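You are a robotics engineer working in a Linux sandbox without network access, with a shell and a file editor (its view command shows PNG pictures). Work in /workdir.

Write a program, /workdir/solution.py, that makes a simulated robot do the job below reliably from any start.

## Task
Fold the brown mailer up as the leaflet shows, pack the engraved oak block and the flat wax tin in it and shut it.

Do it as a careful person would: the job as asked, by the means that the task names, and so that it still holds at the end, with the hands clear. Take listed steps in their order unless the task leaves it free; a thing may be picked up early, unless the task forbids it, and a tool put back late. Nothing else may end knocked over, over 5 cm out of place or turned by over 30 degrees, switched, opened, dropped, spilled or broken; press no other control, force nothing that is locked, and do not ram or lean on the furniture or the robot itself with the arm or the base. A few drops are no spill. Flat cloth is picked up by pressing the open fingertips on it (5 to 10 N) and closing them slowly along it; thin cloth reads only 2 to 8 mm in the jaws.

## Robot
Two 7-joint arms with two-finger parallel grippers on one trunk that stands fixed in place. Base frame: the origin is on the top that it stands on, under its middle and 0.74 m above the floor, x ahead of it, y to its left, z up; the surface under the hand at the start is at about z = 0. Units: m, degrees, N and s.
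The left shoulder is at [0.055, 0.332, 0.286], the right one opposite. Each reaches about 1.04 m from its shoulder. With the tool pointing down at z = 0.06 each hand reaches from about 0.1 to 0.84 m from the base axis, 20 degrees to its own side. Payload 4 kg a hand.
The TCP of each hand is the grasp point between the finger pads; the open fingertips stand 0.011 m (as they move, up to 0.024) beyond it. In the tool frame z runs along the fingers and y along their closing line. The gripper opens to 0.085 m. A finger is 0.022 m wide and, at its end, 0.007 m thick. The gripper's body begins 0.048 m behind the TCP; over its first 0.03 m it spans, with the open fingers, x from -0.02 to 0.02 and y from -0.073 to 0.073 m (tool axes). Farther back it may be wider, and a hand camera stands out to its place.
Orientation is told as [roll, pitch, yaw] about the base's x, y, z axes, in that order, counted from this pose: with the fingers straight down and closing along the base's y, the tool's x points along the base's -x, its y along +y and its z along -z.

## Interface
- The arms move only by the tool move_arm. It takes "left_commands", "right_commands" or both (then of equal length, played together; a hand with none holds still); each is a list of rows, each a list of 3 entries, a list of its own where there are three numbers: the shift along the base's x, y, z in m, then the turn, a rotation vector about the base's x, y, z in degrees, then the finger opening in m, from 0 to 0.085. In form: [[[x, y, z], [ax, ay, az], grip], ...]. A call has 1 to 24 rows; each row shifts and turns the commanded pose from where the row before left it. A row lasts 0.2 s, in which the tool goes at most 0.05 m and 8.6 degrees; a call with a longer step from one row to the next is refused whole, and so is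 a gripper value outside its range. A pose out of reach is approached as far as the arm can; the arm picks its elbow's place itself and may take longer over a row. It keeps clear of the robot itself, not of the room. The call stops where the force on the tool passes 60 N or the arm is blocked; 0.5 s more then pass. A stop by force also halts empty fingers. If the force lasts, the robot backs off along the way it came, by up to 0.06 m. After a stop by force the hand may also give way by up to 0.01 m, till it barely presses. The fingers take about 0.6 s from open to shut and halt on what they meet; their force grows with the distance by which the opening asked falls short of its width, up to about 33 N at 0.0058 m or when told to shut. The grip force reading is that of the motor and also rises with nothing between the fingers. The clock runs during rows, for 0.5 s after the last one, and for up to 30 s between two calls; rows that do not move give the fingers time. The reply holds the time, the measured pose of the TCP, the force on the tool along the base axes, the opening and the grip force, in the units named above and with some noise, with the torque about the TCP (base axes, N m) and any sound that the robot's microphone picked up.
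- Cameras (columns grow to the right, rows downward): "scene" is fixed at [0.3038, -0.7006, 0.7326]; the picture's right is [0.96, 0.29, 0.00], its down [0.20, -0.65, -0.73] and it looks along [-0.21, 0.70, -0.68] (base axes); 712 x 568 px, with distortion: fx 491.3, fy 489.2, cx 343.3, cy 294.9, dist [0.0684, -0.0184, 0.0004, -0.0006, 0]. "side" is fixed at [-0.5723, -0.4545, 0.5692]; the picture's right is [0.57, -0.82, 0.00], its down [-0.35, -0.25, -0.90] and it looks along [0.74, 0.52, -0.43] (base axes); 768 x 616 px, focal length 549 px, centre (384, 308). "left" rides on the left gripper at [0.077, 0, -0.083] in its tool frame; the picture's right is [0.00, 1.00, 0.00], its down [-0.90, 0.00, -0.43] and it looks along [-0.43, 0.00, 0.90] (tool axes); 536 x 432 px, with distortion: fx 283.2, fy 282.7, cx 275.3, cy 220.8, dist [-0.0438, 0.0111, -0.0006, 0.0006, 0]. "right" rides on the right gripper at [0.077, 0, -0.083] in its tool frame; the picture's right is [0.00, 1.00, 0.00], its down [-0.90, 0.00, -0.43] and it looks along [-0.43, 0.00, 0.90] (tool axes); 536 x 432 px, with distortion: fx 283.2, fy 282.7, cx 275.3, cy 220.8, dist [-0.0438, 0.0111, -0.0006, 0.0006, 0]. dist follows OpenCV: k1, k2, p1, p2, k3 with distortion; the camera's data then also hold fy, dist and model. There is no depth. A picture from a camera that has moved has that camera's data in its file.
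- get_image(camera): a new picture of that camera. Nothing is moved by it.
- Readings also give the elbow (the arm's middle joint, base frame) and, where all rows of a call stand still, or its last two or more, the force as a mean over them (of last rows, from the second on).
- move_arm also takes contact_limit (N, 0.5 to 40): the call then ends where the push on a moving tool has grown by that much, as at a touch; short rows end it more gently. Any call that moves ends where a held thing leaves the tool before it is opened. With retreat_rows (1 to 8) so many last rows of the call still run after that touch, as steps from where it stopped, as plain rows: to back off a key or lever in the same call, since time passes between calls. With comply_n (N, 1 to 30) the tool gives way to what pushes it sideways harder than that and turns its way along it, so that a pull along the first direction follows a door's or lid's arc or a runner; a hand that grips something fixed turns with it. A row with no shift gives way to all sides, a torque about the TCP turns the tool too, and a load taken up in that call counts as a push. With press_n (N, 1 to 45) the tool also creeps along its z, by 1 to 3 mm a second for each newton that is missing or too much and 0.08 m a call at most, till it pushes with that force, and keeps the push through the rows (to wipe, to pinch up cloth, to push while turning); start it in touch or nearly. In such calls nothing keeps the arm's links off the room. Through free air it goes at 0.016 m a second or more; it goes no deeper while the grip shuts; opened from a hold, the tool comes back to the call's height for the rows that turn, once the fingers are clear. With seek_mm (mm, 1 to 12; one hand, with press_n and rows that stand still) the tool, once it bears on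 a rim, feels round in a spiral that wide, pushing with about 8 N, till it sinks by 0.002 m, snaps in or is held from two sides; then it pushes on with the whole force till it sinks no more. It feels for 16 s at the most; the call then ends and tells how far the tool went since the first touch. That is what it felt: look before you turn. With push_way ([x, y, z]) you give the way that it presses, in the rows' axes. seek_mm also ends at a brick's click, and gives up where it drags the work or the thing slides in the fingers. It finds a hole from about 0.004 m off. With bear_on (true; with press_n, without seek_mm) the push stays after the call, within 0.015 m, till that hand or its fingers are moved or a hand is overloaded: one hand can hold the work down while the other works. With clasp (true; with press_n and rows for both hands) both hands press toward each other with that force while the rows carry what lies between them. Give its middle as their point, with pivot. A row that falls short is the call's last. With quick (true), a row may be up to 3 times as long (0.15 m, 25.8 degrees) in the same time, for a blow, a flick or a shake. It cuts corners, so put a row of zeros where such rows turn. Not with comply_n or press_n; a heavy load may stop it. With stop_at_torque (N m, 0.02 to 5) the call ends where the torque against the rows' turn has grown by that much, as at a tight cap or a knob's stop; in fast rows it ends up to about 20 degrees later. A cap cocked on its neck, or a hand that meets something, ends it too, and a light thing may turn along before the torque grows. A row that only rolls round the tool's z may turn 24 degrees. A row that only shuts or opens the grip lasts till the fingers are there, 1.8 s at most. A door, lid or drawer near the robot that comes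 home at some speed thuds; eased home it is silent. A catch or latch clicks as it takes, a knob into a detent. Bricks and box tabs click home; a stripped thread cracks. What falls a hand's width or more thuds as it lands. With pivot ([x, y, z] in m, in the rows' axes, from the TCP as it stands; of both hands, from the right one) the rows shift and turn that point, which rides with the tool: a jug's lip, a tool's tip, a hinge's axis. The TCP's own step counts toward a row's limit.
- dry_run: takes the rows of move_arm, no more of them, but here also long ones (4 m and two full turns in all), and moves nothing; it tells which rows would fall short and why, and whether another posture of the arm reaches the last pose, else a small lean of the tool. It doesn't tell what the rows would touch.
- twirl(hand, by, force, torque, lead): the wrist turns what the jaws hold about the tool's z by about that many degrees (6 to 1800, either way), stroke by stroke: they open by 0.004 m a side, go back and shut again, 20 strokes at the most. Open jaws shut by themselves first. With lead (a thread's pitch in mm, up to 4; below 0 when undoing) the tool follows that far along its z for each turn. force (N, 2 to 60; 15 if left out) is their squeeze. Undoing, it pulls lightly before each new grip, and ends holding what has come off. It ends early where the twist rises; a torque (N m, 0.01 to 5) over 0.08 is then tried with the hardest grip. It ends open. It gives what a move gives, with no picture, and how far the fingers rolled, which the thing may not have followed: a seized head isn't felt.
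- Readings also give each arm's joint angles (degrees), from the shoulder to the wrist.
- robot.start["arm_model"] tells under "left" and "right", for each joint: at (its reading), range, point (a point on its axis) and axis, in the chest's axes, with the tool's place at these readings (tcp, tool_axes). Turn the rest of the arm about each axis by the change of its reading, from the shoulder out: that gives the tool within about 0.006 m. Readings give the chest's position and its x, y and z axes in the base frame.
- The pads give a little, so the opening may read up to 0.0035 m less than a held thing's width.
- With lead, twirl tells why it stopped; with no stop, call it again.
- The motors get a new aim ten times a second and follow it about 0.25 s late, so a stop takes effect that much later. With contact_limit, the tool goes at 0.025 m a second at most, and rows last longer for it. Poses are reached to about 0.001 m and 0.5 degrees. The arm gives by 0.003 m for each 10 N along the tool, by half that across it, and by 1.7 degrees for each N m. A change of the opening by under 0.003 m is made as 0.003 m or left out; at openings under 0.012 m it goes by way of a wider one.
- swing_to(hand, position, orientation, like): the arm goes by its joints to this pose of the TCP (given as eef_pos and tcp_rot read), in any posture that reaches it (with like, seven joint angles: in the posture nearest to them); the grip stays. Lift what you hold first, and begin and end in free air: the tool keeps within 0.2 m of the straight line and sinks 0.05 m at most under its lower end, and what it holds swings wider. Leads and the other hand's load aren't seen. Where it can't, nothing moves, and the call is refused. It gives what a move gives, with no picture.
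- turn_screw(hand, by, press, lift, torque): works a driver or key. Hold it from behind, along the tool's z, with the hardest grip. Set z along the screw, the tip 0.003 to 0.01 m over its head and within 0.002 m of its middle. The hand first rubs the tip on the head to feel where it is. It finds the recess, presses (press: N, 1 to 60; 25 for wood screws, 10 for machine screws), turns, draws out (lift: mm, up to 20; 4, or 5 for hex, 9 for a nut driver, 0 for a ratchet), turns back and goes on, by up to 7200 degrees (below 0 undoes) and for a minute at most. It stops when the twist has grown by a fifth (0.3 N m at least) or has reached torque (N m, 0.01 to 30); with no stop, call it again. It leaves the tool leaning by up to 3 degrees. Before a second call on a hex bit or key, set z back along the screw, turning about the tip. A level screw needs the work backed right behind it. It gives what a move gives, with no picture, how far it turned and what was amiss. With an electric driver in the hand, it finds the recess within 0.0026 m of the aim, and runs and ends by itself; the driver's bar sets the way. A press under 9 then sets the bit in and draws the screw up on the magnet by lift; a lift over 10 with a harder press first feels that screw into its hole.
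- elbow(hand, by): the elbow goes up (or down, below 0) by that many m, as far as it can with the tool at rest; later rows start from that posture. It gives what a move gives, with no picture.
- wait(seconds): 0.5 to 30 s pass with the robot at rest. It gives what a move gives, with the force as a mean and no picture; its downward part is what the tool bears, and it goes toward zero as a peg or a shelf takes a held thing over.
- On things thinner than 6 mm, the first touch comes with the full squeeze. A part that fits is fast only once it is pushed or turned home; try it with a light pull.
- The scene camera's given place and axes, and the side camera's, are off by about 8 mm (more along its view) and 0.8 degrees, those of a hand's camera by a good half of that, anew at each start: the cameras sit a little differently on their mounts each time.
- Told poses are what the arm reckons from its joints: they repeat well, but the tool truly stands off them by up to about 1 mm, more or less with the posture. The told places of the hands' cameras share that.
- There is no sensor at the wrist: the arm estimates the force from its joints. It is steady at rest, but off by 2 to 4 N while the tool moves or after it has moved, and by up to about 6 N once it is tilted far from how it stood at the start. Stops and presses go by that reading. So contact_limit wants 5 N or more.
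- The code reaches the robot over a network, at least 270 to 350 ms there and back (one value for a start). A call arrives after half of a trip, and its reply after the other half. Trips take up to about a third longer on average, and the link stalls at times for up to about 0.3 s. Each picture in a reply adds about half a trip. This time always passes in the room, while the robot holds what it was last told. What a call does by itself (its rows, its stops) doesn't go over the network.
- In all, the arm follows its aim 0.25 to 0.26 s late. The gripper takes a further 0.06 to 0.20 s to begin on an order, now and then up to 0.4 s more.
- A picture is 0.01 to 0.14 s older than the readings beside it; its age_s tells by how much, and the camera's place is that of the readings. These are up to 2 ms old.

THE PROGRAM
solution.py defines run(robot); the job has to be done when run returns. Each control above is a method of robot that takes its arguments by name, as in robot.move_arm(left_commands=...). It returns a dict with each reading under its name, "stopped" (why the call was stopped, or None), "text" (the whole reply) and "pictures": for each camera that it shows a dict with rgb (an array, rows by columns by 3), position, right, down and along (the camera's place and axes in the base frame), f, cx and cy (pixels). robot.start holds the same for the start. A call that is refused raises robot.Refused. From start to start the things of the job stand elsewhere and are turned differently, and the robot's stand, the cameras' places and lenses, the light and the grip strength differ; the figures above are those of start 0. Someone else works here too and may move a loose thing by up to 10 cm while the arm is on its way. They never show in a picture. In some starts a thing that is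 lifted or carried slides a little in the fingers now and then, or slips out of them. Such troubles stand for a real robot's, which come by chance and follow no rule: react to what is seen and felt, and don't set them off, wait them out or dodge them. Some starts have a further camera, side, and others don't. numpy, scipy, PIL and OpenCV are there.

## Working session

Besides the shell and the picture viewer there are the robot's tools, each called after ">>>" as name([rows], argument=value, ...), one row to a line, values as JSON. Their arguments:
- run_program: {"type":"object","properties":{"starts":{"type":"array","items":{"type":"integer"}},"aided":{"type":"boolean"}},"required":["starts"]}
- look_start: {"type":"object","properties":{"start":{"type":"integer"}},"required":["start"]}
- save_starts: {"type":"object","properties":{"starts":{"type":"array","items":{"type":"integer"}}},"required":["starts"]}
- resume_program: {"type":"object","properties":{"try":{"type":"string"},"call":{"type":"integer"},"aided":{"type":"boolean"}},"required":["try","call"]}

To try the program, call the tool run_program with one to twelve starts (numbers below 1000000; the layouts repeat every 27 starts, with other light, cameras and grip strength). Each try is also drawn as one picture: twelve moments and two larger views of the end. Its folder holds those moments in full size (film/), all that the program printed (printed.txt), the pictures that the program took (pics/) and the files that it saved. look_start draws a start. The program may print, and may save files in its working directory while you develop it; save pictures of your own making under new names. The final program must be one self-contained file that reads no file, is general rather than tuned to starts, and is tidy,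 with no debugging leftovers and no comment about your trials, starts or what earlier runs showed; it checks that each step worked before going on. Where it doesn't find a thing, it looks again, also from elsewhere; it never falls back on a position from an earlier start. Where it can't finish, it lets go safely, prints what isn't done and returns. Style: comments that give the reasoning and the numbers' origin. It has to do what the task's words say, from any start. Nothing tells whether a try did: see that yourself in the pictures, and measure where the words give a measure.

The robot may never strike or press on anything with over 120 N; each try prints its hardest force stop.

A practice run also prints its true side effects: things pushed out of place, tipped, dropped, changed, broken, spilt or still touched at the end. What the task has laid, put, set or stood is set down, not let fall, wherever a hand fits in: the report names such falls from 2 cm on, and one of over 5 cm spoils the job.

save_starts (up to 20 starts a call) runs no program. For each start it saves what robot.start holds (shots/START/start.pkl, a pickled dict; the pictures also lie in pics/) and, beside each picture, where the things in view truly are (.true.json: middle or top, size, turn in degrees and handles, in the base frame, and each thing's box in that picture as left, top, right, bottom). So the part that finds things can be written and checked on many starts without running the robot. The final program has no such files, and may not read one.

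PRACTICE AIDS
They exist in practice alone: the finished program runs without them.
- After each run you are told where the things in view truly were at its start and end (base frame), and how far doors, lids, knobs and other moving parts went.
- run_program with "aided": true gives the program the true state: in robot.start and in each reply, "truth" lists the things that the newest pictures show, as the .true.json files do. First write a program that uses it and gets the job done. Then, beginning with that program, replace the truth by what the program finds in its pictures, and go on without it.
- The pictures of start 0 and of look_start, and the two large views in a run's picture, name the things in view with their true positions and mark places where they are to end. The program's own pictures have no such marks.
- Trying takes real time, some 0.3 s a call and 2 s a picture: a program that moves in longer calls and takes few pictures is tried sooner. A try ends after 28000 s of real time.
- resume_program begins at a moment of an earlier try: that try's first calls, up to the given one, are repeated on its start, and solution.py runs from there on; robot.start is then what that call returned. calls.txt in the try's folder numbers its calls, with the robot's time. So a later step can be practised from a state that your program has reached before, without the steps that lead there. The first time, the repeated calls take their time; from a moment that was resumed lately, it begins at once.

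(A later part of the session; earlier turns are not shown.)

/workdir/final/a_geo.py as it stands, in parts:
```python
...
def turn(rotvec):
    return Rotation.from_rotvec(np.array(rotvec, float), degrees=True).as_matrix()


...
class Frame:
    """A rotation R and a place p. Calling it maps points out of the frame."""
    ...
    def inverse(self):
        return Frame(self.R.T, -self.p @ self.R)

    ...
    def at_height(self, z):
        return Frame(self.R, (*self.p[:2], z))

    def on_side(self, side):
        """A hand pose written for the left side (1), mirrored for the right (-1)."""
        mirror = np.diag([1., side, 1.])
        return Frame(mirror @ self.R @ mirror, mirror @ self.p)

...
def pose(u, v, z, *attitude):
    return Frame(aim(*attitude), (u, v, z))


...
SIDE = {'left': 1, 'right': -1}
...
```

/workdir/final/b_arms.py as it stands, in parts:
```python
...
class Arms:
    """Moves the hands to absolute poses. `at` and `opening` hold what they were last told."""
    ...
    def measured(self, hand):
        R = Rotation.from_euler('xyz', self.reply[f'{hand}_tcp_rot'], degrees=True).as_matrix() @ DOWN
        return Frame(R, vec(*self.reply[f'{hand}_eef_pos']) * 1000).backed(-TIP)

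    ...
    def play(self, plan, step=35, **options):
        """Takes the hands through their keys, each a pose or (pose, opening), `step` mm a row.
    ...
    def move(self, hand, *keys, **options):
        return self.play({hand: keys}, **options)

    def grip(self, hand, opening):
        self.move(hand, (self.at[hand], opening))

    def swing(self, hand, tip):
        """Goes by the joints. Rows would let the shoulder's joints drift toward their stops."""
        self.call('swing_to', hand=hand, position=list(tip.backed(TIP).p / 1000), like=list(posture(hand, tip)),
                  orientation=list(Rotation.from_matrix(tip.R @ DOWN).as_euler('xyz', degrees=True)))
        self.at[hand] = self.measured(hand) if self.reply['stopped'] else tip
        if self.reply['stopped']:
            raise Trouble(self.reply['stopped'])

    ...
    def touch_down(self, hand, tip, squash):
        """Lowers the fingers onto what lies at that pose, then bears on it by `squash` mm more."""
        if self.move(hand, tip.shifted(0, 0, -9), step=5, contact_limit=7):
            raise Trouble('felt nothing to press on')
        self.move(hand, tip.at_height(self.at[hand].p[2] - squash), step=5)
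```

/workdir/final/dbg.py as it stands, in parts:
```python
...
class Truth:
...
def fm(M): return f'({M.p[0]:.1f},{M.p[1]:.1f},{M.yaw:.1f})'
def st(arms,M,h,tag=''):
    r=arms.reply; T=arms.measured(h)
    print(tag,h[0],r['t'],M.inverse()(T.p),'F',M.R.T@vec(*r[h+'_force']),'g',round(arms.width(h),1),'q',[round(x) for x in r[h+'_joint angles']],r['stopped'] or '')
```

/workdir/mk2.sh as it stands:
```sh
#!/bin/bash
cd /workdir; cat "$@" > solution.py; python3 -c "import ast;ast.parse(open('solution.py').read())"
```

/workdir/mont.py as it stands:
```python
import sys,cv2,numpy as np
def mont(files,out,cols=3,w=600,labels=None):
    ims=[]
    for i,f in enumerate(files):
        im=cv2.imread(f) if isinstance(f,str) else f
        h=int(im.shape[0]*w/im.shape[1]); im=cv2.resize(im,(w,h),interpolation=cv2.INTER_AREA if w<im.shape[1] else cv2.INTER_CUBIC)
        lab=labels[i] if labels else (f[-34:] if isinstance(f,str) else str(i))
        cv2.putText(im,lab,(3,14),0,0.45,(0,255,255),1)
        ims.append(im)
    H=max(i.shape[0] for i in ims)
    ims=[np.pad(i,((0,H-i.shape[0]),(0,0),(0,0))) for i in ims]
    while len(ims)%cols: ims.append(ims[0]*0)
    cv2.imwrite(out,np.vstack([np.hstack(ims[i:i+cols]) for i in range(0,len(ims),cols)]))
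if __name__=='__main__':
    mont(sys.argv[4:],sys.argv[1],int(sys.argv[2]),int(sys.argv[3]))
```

>>> run_program(starts=[3,4,7,8], aided=true)

```text
start 3: the program ran to its end; ended at 48 s after 19 calls; force stops 0; side effects: none; picture: runs/048_start3/film.png
truly, at the start (base frame, m): brown mailer middle [0.196, -0.142, 0.002], turned 109.0 degrees; engraved oak block middle [0.207, -0.478, 0.01], turned -158.0 degrees; brown mailer inside top [0.192, -0.143, 0.003], turned 109.0 degrees; flat wax tin middle [0.05, 0.234, 0.01], turned -102.0 degrees; brown mailer front wall middle [0.286, -0.111, 0.002], turned to 0.0 degrees (shut 90.0, open 0.0); brown mailer right front ear middle [0.244, 0.009, 0.002], turned to -0.0 degrees (shut 90.0, open 0.0); brown mailer left front ear middle [0.326, -0.233, 0.002], turned to -0.0 degrees (shut 90.0, open 0.0); brown mailer right outer wall middle [0.152, -0.012, 0.002], turned to 0.0 degrees (shut 90.0, open 0.0); brown mailer right wall top middle [0.14, 0.023, 0.002], turned to 0.0 degrees (shut 90.0, open 0.0); brown mailer left inner wall middle [0.263, -0.341, 0.002], turned to 0.0 degrees (shut 90.0, open 0.0); brown mailer right inner wall middle [0.129, 0.057, 0.002], turned to 0.0 degrees (shut 90.0, open 0.0); brown mailer left outer wall middle [0.24, -0.272, 0.002], turned to 0.0 degrees (shut 90.0, open 0.0); brown mailer left wall top middle [0.252, -0.307, 0.002], turned to 0.0 degrees (shut 90.0, open 0.0)
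truly, at the end (base frame, m): brown mailer middle [0.215, -0.086, 0.002], turned 120.0 degrees; engraved oak block middle [0.207, -0.478, 0.01], turned -158.0 degrees; brown mailer inside top [0.211, -0.088, 0.003], turned 120.0 degrees; flat wax tin middle [0.05, 0.234, 0.01], turned -102.0 degrees; brown mailer right front ear middle [0.232, 0.072, 0.002], turned to 0.1 degrees (shut 90.0, open 0.0); brown mailer right outer wall middle [0.146, 0.033, 0.002], turned to -0.0 degrees (shut 90.0, open 0.0); brown mailer front wall middle [0.297, -0.038, 0.002], turned to 0.0 degrees (shut 90.0, open 0.0); brown mailer right wall top middle [0.128, 0.065, 0.002], turned to 0.1 degrees (shut 90.0, open 0.0); brown mailer right inner wall middle [0.11, 0.096, 0.002], turned to 0.0 degrees (shut 90.0, open 0.0); brown mailer right back ear middle [0.07, -0.022, 0.002], turned to 0.2 degrees (shut 90.0, open 0.0); brown mailer back wall middle [0.132, -0.133, 0.002], turned to -0.0 degrees (shut 90.0, open 0.0); brown mailer left front ear middle [0.359, -0.149, 0.002], turned to 0.0 degrees (shut 90.0, open 0.0); brown mailer left outer wall middle [0.283, -0.204, 0.002], turned to 0.0 degrees (shut 90.0, open 0.0); brown mailer right lid wing middle [-0.008, -0.078, 0.002], turned to 0.1 degrees (shut 90.0, open 0.0); brown mailer lid middle [0.051, -0.18, 0.002], turned to 0.0 degrees (shut 90.0, open 0.0); brown mailer left back ear middle [0.197, -0.243, 0.002], turned to 0.0 degrees (shut 90.0, open 0.0)
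truly, parts that move: brown mailer front wall turns from 90 (shut) to 0 (open) degrees: 0 at the start, 0 to 0 on the way, 0 at the end; brown mailer right front ear turns from 90 (shut) to 0 (open) degrees: -0 at the start, -0 to 0.1 on the way, 0.1 at the end; brown mailer left front ear turns from 90 (shut) to 0 (open) degrees: -0 at the start, -0 to -0 on the way, 0 at the end; brown mailer right outer wall turns from 90 (shut) to 0 (open) degrees: 0 at the start, 0 to 0 on the way, -0 at the end; brown mailer right wall top turns from 90 (shut) to 0 (open) degrees: 0 at the start, 0 to 0.1 on the way, 0.1 at the end; brown mailer left inner wall turns from 90 (shut) to 0 (open) degrees: 0 at the start, 0 to 0 on the way, 0 at the end; brown mailer right inner wall turns from 90 (shut) to 0 (open) degrees: 0 at the start, 0 to 0 on the way, 0 at the end; brown mailer left outer wall turns from 90 (shut) to 0 (open) degrees: 0 at the start, 0 to 0 on the way, 0 at the end
(195.8,-142.1,-161.0)
 r 42.4 [-19.9  -0.2 -10.5] F [-1.  -0.3  6. ] g 85.2 q [51, 33, 0, 144, 0, 3, -31] 
 r 45.5 [-19.3   0.4 -10.2] F [3.8 0.  5.4] g 85.6 q [56, 40, -12, 118, 20, 24, -4] 
want (215.0,0.0,-101.0) got (214.6,-85.6,-150.0)
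(214.6,-85.6,-150.0)

start 4: the program ran to its end; ended at 44 s after 19 calls; force stops 0; side effects: none; picture: runs/048_start4/film.png
truly, at the start (base frame, m): brown mailer middle [0.21, 0.18, 0.002], turned 66.0 degrees; engraved oak block middle [0.07, -0.149, 0.01], turned -175.0 degrees; brown mailer inside top [0.207, 0.182, 0.003], turned 66.0 degrees; flat wax tin middle [0.14, 0.617, 0.01], turned 138.0 degrees; mailer leaflet middle [-0.107, 0.618, 0.133], turned 82.0 degrees; brown mailer front wall middle [0.297, 0.142, 0.002], turned to 0.0 degrees (shut 90.0, open 0.0); brown mailer left front ear middle [0.245, 0.026, 0.002], turned to -0.0 degrees (shut 90.0, open 0.0); brown mailer right front ear middle [0.347, 0.26, 0.002], turned to -0.0 degrees (shut 90.0, open 0.0); brown mailer left outer wall middle [0.156, 0.054, 0.002], turned to 0.0 degrees (shut 90.0, open 0.0); brown mailer left wall top middle [0.141, 0.021, 0.002], turned to 0.0 degrees (shut 90.0, open 0.0); brown mailer left inner wall middle [0.126, -0.013, 0.002], turned to 0.0 degrees (shut 90.0, open 0.0); brown mailer right outer wall middle [0.265, 0.306, 0.002], turned to 0.0 degrees (shut 90.0, open 0.0); brown mailer right wall top middle [0.28, 0.339, 0.002], turned to 0.0 degrees (shut 90.0, open 0.0); brown mailer back wall middle [0.123, 0.218, 0.002], turned to -0.0 degrees (shut 90.0, open 0.0); brown mailer left back ear middle [0.074, 0.101, 0.002], turned to 0.0 degrees (shut 90.0, open 0.0); brown mailer right inner wall middle [0.294, 0.373, 0.002], turned to 0.0 degrees (shut 90.0, open 0.0)
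truly, at the end (base frame, m): brown mailer middle [0.204, 0.12, 0.002], turned 69.0 degrees; engraved oak block middle [0.07, -0.149, 0.01], turned -175.0 degrees; brown mailer inside top [0.2, 0.121, 0.003], turned 69.0 degrees; flat wax tin middle [0.14, 0.617, 0.01], turned 138.0 degrees; brown mailer left front ear middle [0.245, -0.033, 0.002], turned to 0.1 degrees (shut 90.0, open 0.0); brown mailer left outer wall middle [0.154, -0.008, 0.002], turned to -0.0 degrees (shut 90.0, open 0.0); brown mailer front wall middle [0.292, 0.085, 0.002], turned to -0.0 degrees (shut 90.0, open 0.0); brown mailer left wall top middle [0.14, -0.042, 0.002], turned to 0.0 degrees (shut 90.0, open 0.0); brown mailer left inner wall middle [0.127, -0.076, 0.002], turned to 0.0 degrees (shut 90.0, open 0.0); brown mailer left back ear middle [0.07, 0.035, 0.002], turned to 0.1 degrees (shut 90.0, open 0.0); brown mailer back wall middle [0.115, 0.155, 0.002], turned to -0.0 degrees (shut 90.0, open 0.0); brown mailer right front ear middle [0.338, 0.204, 0.002], turned to 0.0 degrees (shut 90.0, open 0.0); brown mailer right outer wall middle [0.254, 0.247, 0.002], turned to -0.0 degrees (shut 90.0, open 0.0); brown mailer left lid wing middle [-0.015, 0.08, 0.002], turned to 0.0 degrees (shut 90.0, open 0.0); brown mailer lid middle [0.029, 0.189, 0.002], turned to 0.0 degrees (shut 90.0, open 0.0); brown mailer right back ear middle [0.163, 0.273, 0.002], turned to 0.0 degrees (shut 90.0, open 0.0)
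truly, parts that move: brown mailer front wall turns from 90 (shut) to 0 (open) degrees: 0 at the start, 0 to 0 on the way, -0 at the end; brown mailer left front ear turns from 90 (shut) to 0 (open) degrees: -0 at the start, -0 to 0.1 on the way, 0.1 at the end; brown mailer right front ear turns from 90 (shut) to 0 (open) degrees: -0 at the start, -0 to -0 on the way, 0 at the end; brown mailer left outer wall turns from 90 (shut) to 0 (open) degrees: 0 at the start, 0 to 0 on the way, -0 at the end; brown mailer left wall top turns from 90 (shut) to 0 (open) degrees: 0 at the start, 0 to 0 on the way, 0 at the end; brown mailer left inner wall turns from 90 (shut) to 0 (open) degrees: 0 at the start, 0 to 0 on the way, 0 at the end; brown mailer right outer wall turns from 90 (shut) to 0 (open) degrees: 0 at the start, 0 to 0 on the way, -0 at the end; brown mailer right wall top turns from 90 (shut) to 0 (open) degrees: 0 at the start, 0 to 0 on the way, -0 at the end
(210.5,180.0,156.0)
 r 38.0 [-19.8  -0.3 -10.3] F [-2.1 -1.2  3.8] g 85.2 q [71, 50, 0, 89, 0, 41, -52] 
 r 41.1 [-19.6  -0.4 -10.2] F [-3.8 -1.   6. ] g 85.6 q [53, 40, -14, 119, 23, 24, -5] 
want (215.0,0.0,-144.0) got (204.0,120.2,159.0)
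(204.0,119.8,159.0)

start 7: the program ran to its end; ended at 37 s after 12 calls; force stops 0; side effects: none; picture: runs/048_start7/film.png
truly, at the start (base frame, m): brown mailer middle [0.126, -0.115, 0.002], turned -87.0 degrees; engraved oak block middle [0.062, 0.181, 0.01], turned 60.0 degrees; brown mailer inside top [0.13, -0.115, 0.003], turned -87.0 degrees; flat wax tin middle [0.195, -0.444, 0.01], turned -146.0 degrees; mailer leaflet middle [0.382, -0.574, 0.133], turned -96.0 degrees; brown mailer tuck flap middle [0.404, -0.101, 0.002], turned to -0.0 degrees (shut 90.0, open 0.0); brown mailer left lid wing middle [0.309, 0.012, 0.002], turned to 0.0 degrees (shut 90.0, open 0.0); brown mailer lid middle [0.315, -0.105, 0.002], turned to -0.0 degrees (shut 90.0, open 0.0); brown mailer back wall middle [0.221, -0.11, 0.002], turned to -0.0 degrees (shut 90.0, open 0.0); brown mailer left back ear middle [0.213, 0.017, 0.002], turned to 0.0 degrees (shut 90.0, open 0.0); brown mailer right lid wing middle [0.321, -0.222, 0.002], turned to 0.0 degrees (shut 90.0, open 0.0); brown mailer right back ear middle [0.227, -0.238, 0.002], turned to 0.0 degrees (shut 90.0, open 0.0); brown mailer left outer wall middle [0.119, 0.022, 0.002], turned to 0.0 degrees (shut 90.0, open 0.0); brown mailer left wall top middle [0.117, 0.058, 0.002], turned to 0.0 degrees (shut 90.0, open 0.0); brown mailer left inner wall middle [0.115, 0.095, 0.002], turned to 0.0 degrees (shut 90.0, open 0.0); brown mailer right outer wall middle [0.134, -0.252, 0.002], turned to 0.0 degrees (shut 90.0, open 0.0)
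truly, at the end (base frame, m): brown mailer middle [0.126, -0.115, 0.002], turned -87.0 degrees; engraved oak block middle [0.062, 0.181, 0.01], turned 60.0 degrees; brown mailer inside top [0.13, -0.115, 0.003], turned -87.0 degrees; flat wax tin middle [0.195, -0.444, 0.01], turned -146.0 degrees; brown mailer front wall middle [0.032, -0.12, 0.002], turned to 0.0 degrees (shut 90.0, open 0.0); brown mailer back wall middle [0.221, -0.11, 0.002], turned to -0.0 degrees (shut 90.0, open 0.0); brown mailer right outer wall middle [0.134, -0.252, 0.002], turned to 0.0 degrees (shut 90.0, open 0.0); brown mailer right front ear middle [0.04, -0.248, 0.002], turned to -0.0 degrees (shut 90.0, open 0.0); brown mailer right back ear middle [0.227, -0.238, 0.002], turned to 0.0 degrees (shut 90.0, open 0.0); brown mailer right wall top middle [0.136, -0.289, 0.002], turned to 0.0 degrees (shut 90.0, open 0.0); brown mailer left outer wall middle [0.119, 0.022, 0.002], turned to 0.0 degrees (shut 90.0, open 0.0); brown mailer right inner wall middle [0.137, -0.325, 0.002], turned to 0.0 degrees (shut 90.0, open 0.0); brown mailer left front ear middle [0.026, 0.007, 0.002], turned to -0.0 degrees (shut 90.0, open 0.0); brown mailer left back ear middle [0.213, 0.017, 0.002], turned to 0.0 degrees (shut 90.0, open 0.0); brown mailer lid middle [0.315, -0.105, 0.002], turned to -0.0 degrees (shut 90.0, open 0.0); brown mailer left wall top middle [0.117, 0.058, 0.002], turned to 0.0 degrees (shut 90.0, open 0.0)
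truly, parts that move: brown mailer tuck flap turns from 90 (shut) to 0 (open) degrees: -0 at the start, -0 to -0 on the way, -0 at the end; brown mailer left lid wing turns from 90 (shut) to 0 (open) degrees: 0 at the start, 0 to 0 on the way, 0 at the end; brown mailer lid turns from 90 (shut) to 0 (open) degrees: -0 at the start, -0 to -0 on the way, -0 at the end; brown mailer back wall turns from 90 (shut) to 0 (open) degrees: -0 at the start, -0 to -0 on the way, -0 at the end; brown mailer left back ear turns from 90 (shut) to 0 (open) degrees: 0 at the start, 0 to 0 on the way, 0 at the end; brown mailer right lid wing turns from 90 (shut) to 0 (open) degrees: 0 at the start, 0 to 0 on the way, 0 at the end; brown mailer right back ear turns from 90 (shut) to 0 (open) degrees: 0 at the start, 0 to 0 on the way, 0 at the end; brown mailer left outer wall turns from 90 (shut) to 0 (open) degrees: 0 at the start, 0 to 0 on the way, 0 at the end
(126.3,-115.1,3.0)
ERR Trouble('swing_to was refused: it found no way there; nothing moved')

start 8: the program ran to its end; ended at 45 s after 19 calls; force stops 0; side effects: none; picture: runs/048_start8/film.png
truly, at the start (base frame, m): brown mailer middle [0.201, 0.117, 0.002], turned -117.0 degrees; engraved oak block middle [0.173, 0.425, 0.01], turned -132.0 degrees; brown mailer inside top [0.204, 0.115, 0.003], turned -117.0 degrees; flat wax tin middle [0.242, -0.147, 0.01], turned -178.0 degrees; brown mailer lid middle [0.368, 0.031, 0.002], turned to -0.0 degrees (shut 90.0, open 0.0); brown mailer back wall middle [0.285, 0.073, 0.002], turned to -0.0 degrees (shut 90.0, open 0.0); brown mailer left lid wing middle [0.422, 0.134, 0.002], turned to 0.0 degrees (shut 90.0, open 0.0); brown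 mailer tuck flap middle [0.448, -0.01, 0.002], turned to -0.0 degrees (shut 90.0, open 0.0); brown mailer left back ear middle [0.342, 0.187, 0.002], turned to 0.0 degrees (shut 90.0, open 0.0); brown mailer right lid wing middle [0.315, -0.074, 0.002], turned to 0.0 degrees (shut 90.0, open 0.0); brown mailer right back ear middle [0.226, -0.039, 0.002], turned to 0.0 degrees (shut 90.0, open 0.0); brown mailer left outer wall middle [0.263, 0.239, 0.002], turned to 0.0 degrees (shut 90.0, open 0.0); brown mailer left wall top middle [0.28, 0.271, 0.002], turned to 0.0 degrees (shut 90.0, open 0.0); brown mailer right outer wall middle [0.138, -0.005, 0.002], turned to 0.0 degrees (shut 90.0, open 0.0); brown mailer left inner wall middle [0.297, 0.304, 0.002], turned to 0.0 degrees (shut 90.0, open 0.0); brown mailer right wall top middle [0.121, -0.038, 0.002], turned to 0.0 degrees (shut 90.0, open 0.0)
truly, at the end (base frame, m): brown mailer middle [0.202, 0.115, 0.002], turned -117.0 degrees; engraved oak block middle [0.173, 0.425, 0.01], turned -132.0 degrees; brown mailer inside top [0.205, 0.113, 0.003], turned -117.0 degrees; flat wax tin middle [0.242, -0.147, 0.01], turned -178.0 degrees; brown mailer front wall middle [0.117, 0.158, 0.002], turned to 0.0 degrees (shut 90.0, open 0.0); brown mailer back wall middle [0.287, 0.072, 0.002], turned to -0.0 degrees (shut 90.0, open 0.0); brown mailer right outer wall middle [0.14, -0.007, 0.002], turned to 0.0 degrees (shut 90.0, open 0.0); brown mailer right front ear middle [0.061, 0.043, 0.002], turned to 0.0 degrees (shut 90.0, open 0.0); brown mailer right back ear middle [0.228, -0.041, 0.002], turned to 0.0 degrees (shut 90.0, open 0.0); brown mailer right wall top middle [0.123, -0.04, 0.002], turned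 to -0.0 degrees (shut 90.0, open 0.0); brown mailer left outer wall middle [0.263, 0.237, 0.002], turned to 0.0 degrees (shut 90.0, open 0.0); brown mailer left front ear middle [0.175, 0.271, 0.002], turned to 0.0 degrees (shut 90.0, open 0.0); brown mailer left back ear middle [0.343, 0.187, 0.002], turned to 0.0 degrees (shut 90.0, open 0.0); brown mailer right inner wall middle [0.107, -0.073, 0.002], turned to -0.0 degrees (shut 90.0, open 0.0); brown mailer lid middle [0.37, 0.03, 0.002], turned to 0.0 degrees (shut 90.0, open 0.0); brown mailer left wall top middle [0.28, 0.27, 0.002], turned to -0.0 degrees (shut 90.0, open 0.0)
truly, parts that move: brown mailer lid turns from 90 (shut) to 0 (open) degrees: -0 at the start, -0 to -0 on the way, 0 at the end; brown mailer back wall turns from 90 (shut) to 0 (open) degrees: -0 at the start, -0 to -0 on the way, -0 at the end; brown mailer left lid wing turns from 90 (shut) to 0 (open) degrees: 0 at the start, 0 to 0 on the way, 0 at the end; brown mailer tuck flap turns from 90 (shut) to 0 (open) degrees: -0 at the start, -0 to -0 on the way, -0 at the end; brown mailer left back ear turns from 90 (shut) to 0 (open) degrees: 0 at the start, 0 to 0 on the way, 0 at the end; brown mailer right lid wing turns from 90 (shut) to 0 (open) degrees: 0 at the start, 0 to 0 on the way, 0 at the end; brown mailer right back ear turns from 90 (shut) to 0 (open) degrees: 0 at the start, 0 to 0 on the way, 0 at the end; brown mailer left outer wall turns from 90 (shut) to 0 (open) degrees: 0 at the start, 0 to 0 on the way, 0 at the end
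(200.8,117.0,-27.0)
 r 40.0 [ -0.2 -29.6 -10.1] F [-1.8  0.7  3.8] g 85.2 q [72, 42, -2, 108, 2, 30, 15] 
 r 42.0 [ -0.5 -30.2 -10.5] F [-1.1  1.3  4.2] g 85.2 q [64, 44, -14, 106, 18, 32, 46] 
want (180.0,125.0,18.0) got (201.8,115.0,-27.0)
(201.8,115.0,-27.0)
```

```bash
cd /workdir; ls runs/048_start3/pics; cat runs/048_start4/calls.txt | tr '\n' ';'; python3 mont.py v/a.png 4 400 $(for s in 3 4 7 8; do ls runs/048_start$s/pics/*_left.png runs/048_start$s/pics/*_right.png | grep -v 000_ | sort | head -4; done)
```

```text
000_left.json
000_left.png
000_right.json
000_right.png
000_scene.json
000_scene.png
000_side.json
000_side.png
006_left.json
006_left.png
007_right.json
007_right.png
012_left.json
012_left.png
013_right.json
013_right.png
024_right.json
024_right.png
026_right.json
026_right.png
1 1.3 s move_arm;2 8.9 s swing_to;3 14.3 s swing_to;4 14.6 s get_image;5 15.0 s get_image;6 20.1 s swing_to;7 25.0 s swing_to;8 25.3 s get_image;9 25.8 s get_image;10 28.7 s swing_to;11 31.3 s swing_to;12 34.2 s swing_to;13 35.4 s move_arm;14 37.1 s move_arm;15 38.0 s move_arm;16 41.1 s move_arm;17 41.4 s get_image;18 43.1 s move_arm;19 43.4 s get_image;
```

View /workdir/v/a.png

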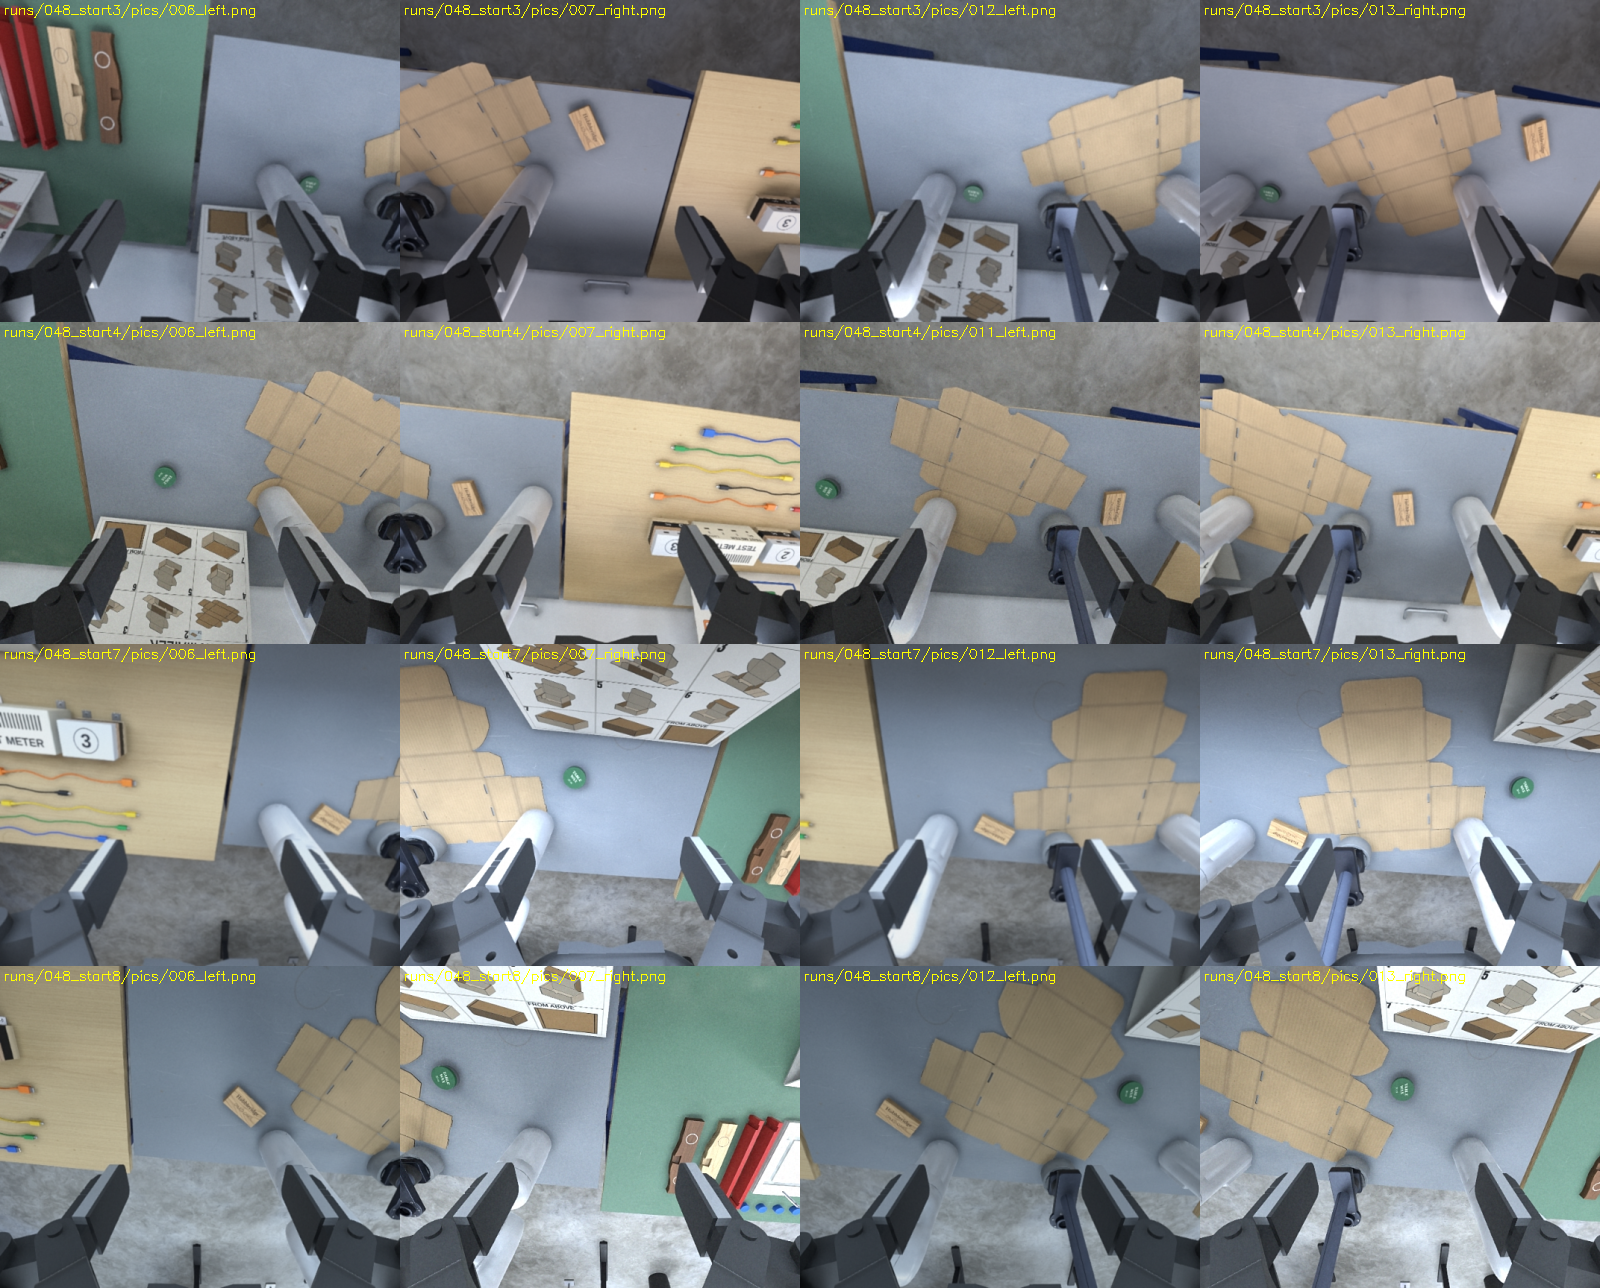

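```bash
cd /workdir; cat > x2.py <<'E'
def run(robot):
  try:
    a=Arms(robot); T=Truth(robot); M=T('right'); h='right'
    def drag(dx,dy,dyaw,n,step=15):
        A=a.measured(h); a.at[h]=A; M=T(h); B=Frame(turn([0,0,dyaw])@A.R,A.p+(dx,dy,0)); N=B@A.inverse()@M
        a.move(h,B,step=step,press_n=n); st(a,N,h); print(n,(dx,dy,dyaw),'want',fm(N),'got',fm(T(h)))
    drag(0,0,0,12); drag(0,-60,0,12); drag(0,0,30,12); drag(0,-60,0,25); drag(0,0,30,25)
    a.move(h,a.measured(h).at_height(20)); a.grip(h,0); a.touch_down(h,a.at[h].at_height(3),3)
    drag(0,0,0,12); drag(0,-60,0,12); drag(-30,0,0,6)
  except Trouble as e: print('ERR',repr(e)[-700:])
E
./mk2.sh final/a_geo.py final/b_arms.py final/dbg.py x2.py
```

```text
(no output)
```

>>> resume_program(try="048_start4", call=15, aided=true)

```text
start 4: the program ran to its end; ended at 63 s after 30 calls; force stops 0; side effects: sample mailer is still touched; picture: runs/049_start4/film.png
truly, at the start (base frame, m): brown mailer middle [0.21, 0.18, 0.002], turned 66.0 degrees; engraved oak block middle [0.07, -0.149, 0.01], turned -175.0 degrees; brown mailer inside top [0.207, 0.182, 0.003], turned 66.0 degrees; flat wax tin middle [0.14, 0.617, 0.01], turned 138.0 degrees; mailer leaflet middle [-0.107, 0.618, 0.133], turned 82.0 degrees; brown mailer front wall middle [0.297, 0.142, 0.002], turned to 0.0 degrees (shut 90.0, open 0.0); brown mailer left front ear middle [0.245, 0.026, 0.002], turned to -0.0 degrees (shut 90.0, open 0.0); brown mailer right front ear middle [0.347, 0.26, 0.002], turned to -0.0 degrees (shut 90.0, open 0.0); brown mailer left outer wall middle [0.156, 0.054, 0.002], turned to 0.0 degrees (shut 90.0, open 0.0); brown mailer left wall top middle [0.141, 0.021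, 0.002], turned to 0.0 degrees (shut 90.0, open 0.0); brown mailer left inner wall middle [0.126, -0.013, 0.002], turned to 0.0 degrees (shut 90.0, open 0.0); brown mailer right outer wall middle [0.265, 0.306, 0.002], turned to 0.0 degrees (shut 90.0, open 0.0); brown mailer right wall top middle [0.28, 0.339, 0.002], turned to 0.0 degrees (shut 90.0, open 0.0); brown mailer back wall middle [0.123, 0.218, 0.002], turned to -0.0 degrees (shut 90.0, open 0.0); brown mailer left back ear middle [0.074, 0.101, 0.002], turned to 0.0 degrees (shut 90.0, open 0.0); brown mailer right inner wall middle [0.294, 0.373, 0.002], turned to 0.0 degrees (shut 90.0, open 0.0)
truly, at the end (base frame, m): brown mailer middle [0.198, 0.082, 0.002], turned 63.0 degrees; engraved oak block middle [0.054, -0.164, 0.01], turned 174.0 degrees; brown mailer inside top [0.195, 0.084, 0.003], turned 63.0 degrees; flat wax tin middle [0.14, 0.617, 0.01], turned 138.0 degrees; brown mailer left front ear middle [0.224, -0.074, 0.002], turned to 0.4 degrees (shut 90.0, open 0.0); brown mailer left outer wall middle [0.136, -0.04, 0.002], turned to 0.0 degrees (shut 90.0, open 0.0); brown mailer front wall middle [0.283, 0.039, 0.002], turned to 0.2 degrees (shut 90.0, open 0.0); brown mailer left wall top middle [0.12, -0.073, 0.002], turned to -0.0 degrees (shut 90.0, open 0.0); brown mailer left inner wall middle [0.103, -0.105, 0.002], turned to -0.0 degrees (shut 90.0, open 0.0); brown mailer left back ear middle [0.057, 0.011, 0.002], turned to 0.3 degrees (shut 90.0, open 0.0); brown mailer back wall middle [0.114, 0.125, 0.002], turned to -0.0 degrees (shut 90.0, open 0.0); brown mailer right front ear middle [0.34, 0.153, 0.002], turned to 0.7 degrees (shut 90.0, open 0.0); brown mailer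 right outer wall middle [0.261, 0.204, 0.002], turned to 0.1 degrees (shut 90.0, open 0.0); brown mailer left lid wing middle [-0.023, 0.064, 0.002], turned to 0.2 degrees (shut 90.0, open 0.0); brown mailer lid middle [0.03, 0.168, 0.002], turned to -0.0 degrees (shut 90.0, open 0.0); brown mailer right back ear middle [0.173, 0.238, 0.002], turned to 0.5 degrees (shut 90.0, open 0.0)
truly, parts that move: brown mailer front wall turns from 90 (shut) to 0 (open) degrees: 0 at the start, 0 to 0.2 on the way, 0.2 at the end; brown mailer left front ear turns from 90 (shut) to 0 (open) degrees: -0 at the start, -0 to 0.4 on the way, 0.4 at the end; brown mailer right front ear turns from 90 (shut) to 0 (open) degrees: -0 at the start, -0 to 0.7 on the way, 0.7 at the end; brown mailer left outer wall turns from 90 (shut) to 0 (open) degrees: 0 at the start, 0 to 0.2 on the way, 0 at the end; brown mailer left wall top turns from 90 (shut) to 0 (open) degrees: 0 at the start, -0.1 to 0 on the way, -0 at the end; brown mailer left inner wall turns from 90 (shut) to 0 (open) degrees: 0 at the start, -0.1 to 0 on the way, -0 at the end; brown mailer right outer wall turns from 90 (shut) to 0 (open) degrees: 0 at the start, 0 to 0.4 on the way, 0.1 at the end; brown mailer right wall top turns from 90 (shut) to 0 (open) degrees: 0 at the start, -0.1 to 0 on the way, -0.1 at the end
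 r 39.9 [-19.9  -0.3 -10.3] F [-0.9  1.1  9.5] g 85.6 q [71, 50, 0, 89, 0, 41, -52] 
12 (0, 0, 0) want (210.4,180.0,156.0) got (210.4,180.0,156.0)
 r 42.4 [-18.1  -6.1 -11.6] F [ 2.1 -5.4 11.2] g 86.8 q [68, 45, -1, 101, 0, 33, -49] 
12 (0, -60, 0) want (210.4,120.0,156.0) got (209.2,150.0,155.0)
 r 44.8 [-31.6  22.4 -11.9] F [-1.9 -1.9 12. ] g 87.2 q [63, 46, -9, 101, 10, 34, -28] 
12 (0, 0, 30) want (196.0,135.6,-175.0) got (207.2,147.0,156.0)
 r 47.3 [-31.2  11.3 -13.3] F [  2.4 -10.8  22.3] g 87.6 q [60, 42, -8, 111, 12, 26, -27] 
25 (0, -60, 0) want (207.0,87.0,156.0) got (206.8,108.4,155.0)
 r 49.7 [-39.7  37.  -17.6] F [ 0.3 -0.5 22.5] g 88.0 q [56, 43, -15, 112, 23, 27, -8] 
25 (0, 0, 30) want (187.8,90.4,-175.0) got (206.8,108.4,155.0)
 r 58.1 [-43.   35.6   2.8] F [-0.5  1.8 10.7] g 0.0 q [55, 41, -16, 111, 21, 30, -6] 
12 (0, 0, 0) want (206.4,108.0,155.0) got (206.6,108.0,155.0)
 r 60.6 [-42.3  31.3   2.9] F [ 0.6 -4.7 11.1] g 0.0 q [51, 37, -15, 121, 23, 23, -5] 
12 (0, -60, 0) want (206.8,48.0,155.0) got (210.8,83.8,154.0)
 r 62.6 [-57.9  67.2   2.8] F [-3.  -0.6  6.7] g 0.0 q [56, 36, -14, 124, 23, 21, -9] 
6 (-30, 0, 0) want (180.8,83.2,154.0) got (198.4,82.0,153.0)
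```

```bash
cd /workdir; cat > x3.py <<'E'
def run(robot):
  try:
    a=Arms(robot)
    a.play({h:[(a.at[h].at_height(360),85)] for h in SIDE})
    for p in(pose(270,520,400,0,0,0),pose(300,150,400,0,0,0),pose(230,190,300,0,0,-75),pose(220,170,300,0,0,90)):
        for h,s in SIDE.items(): a.swing(h,p.on_side(s))
        for h in SIDE: robot.get_image(camera=h)
  except Trouble as e: print('ERR',repr(e)[-700:])
E
./mk2.sh final/a_geo.py final/b_arms.py x3.py
```

```text
(no output)
```

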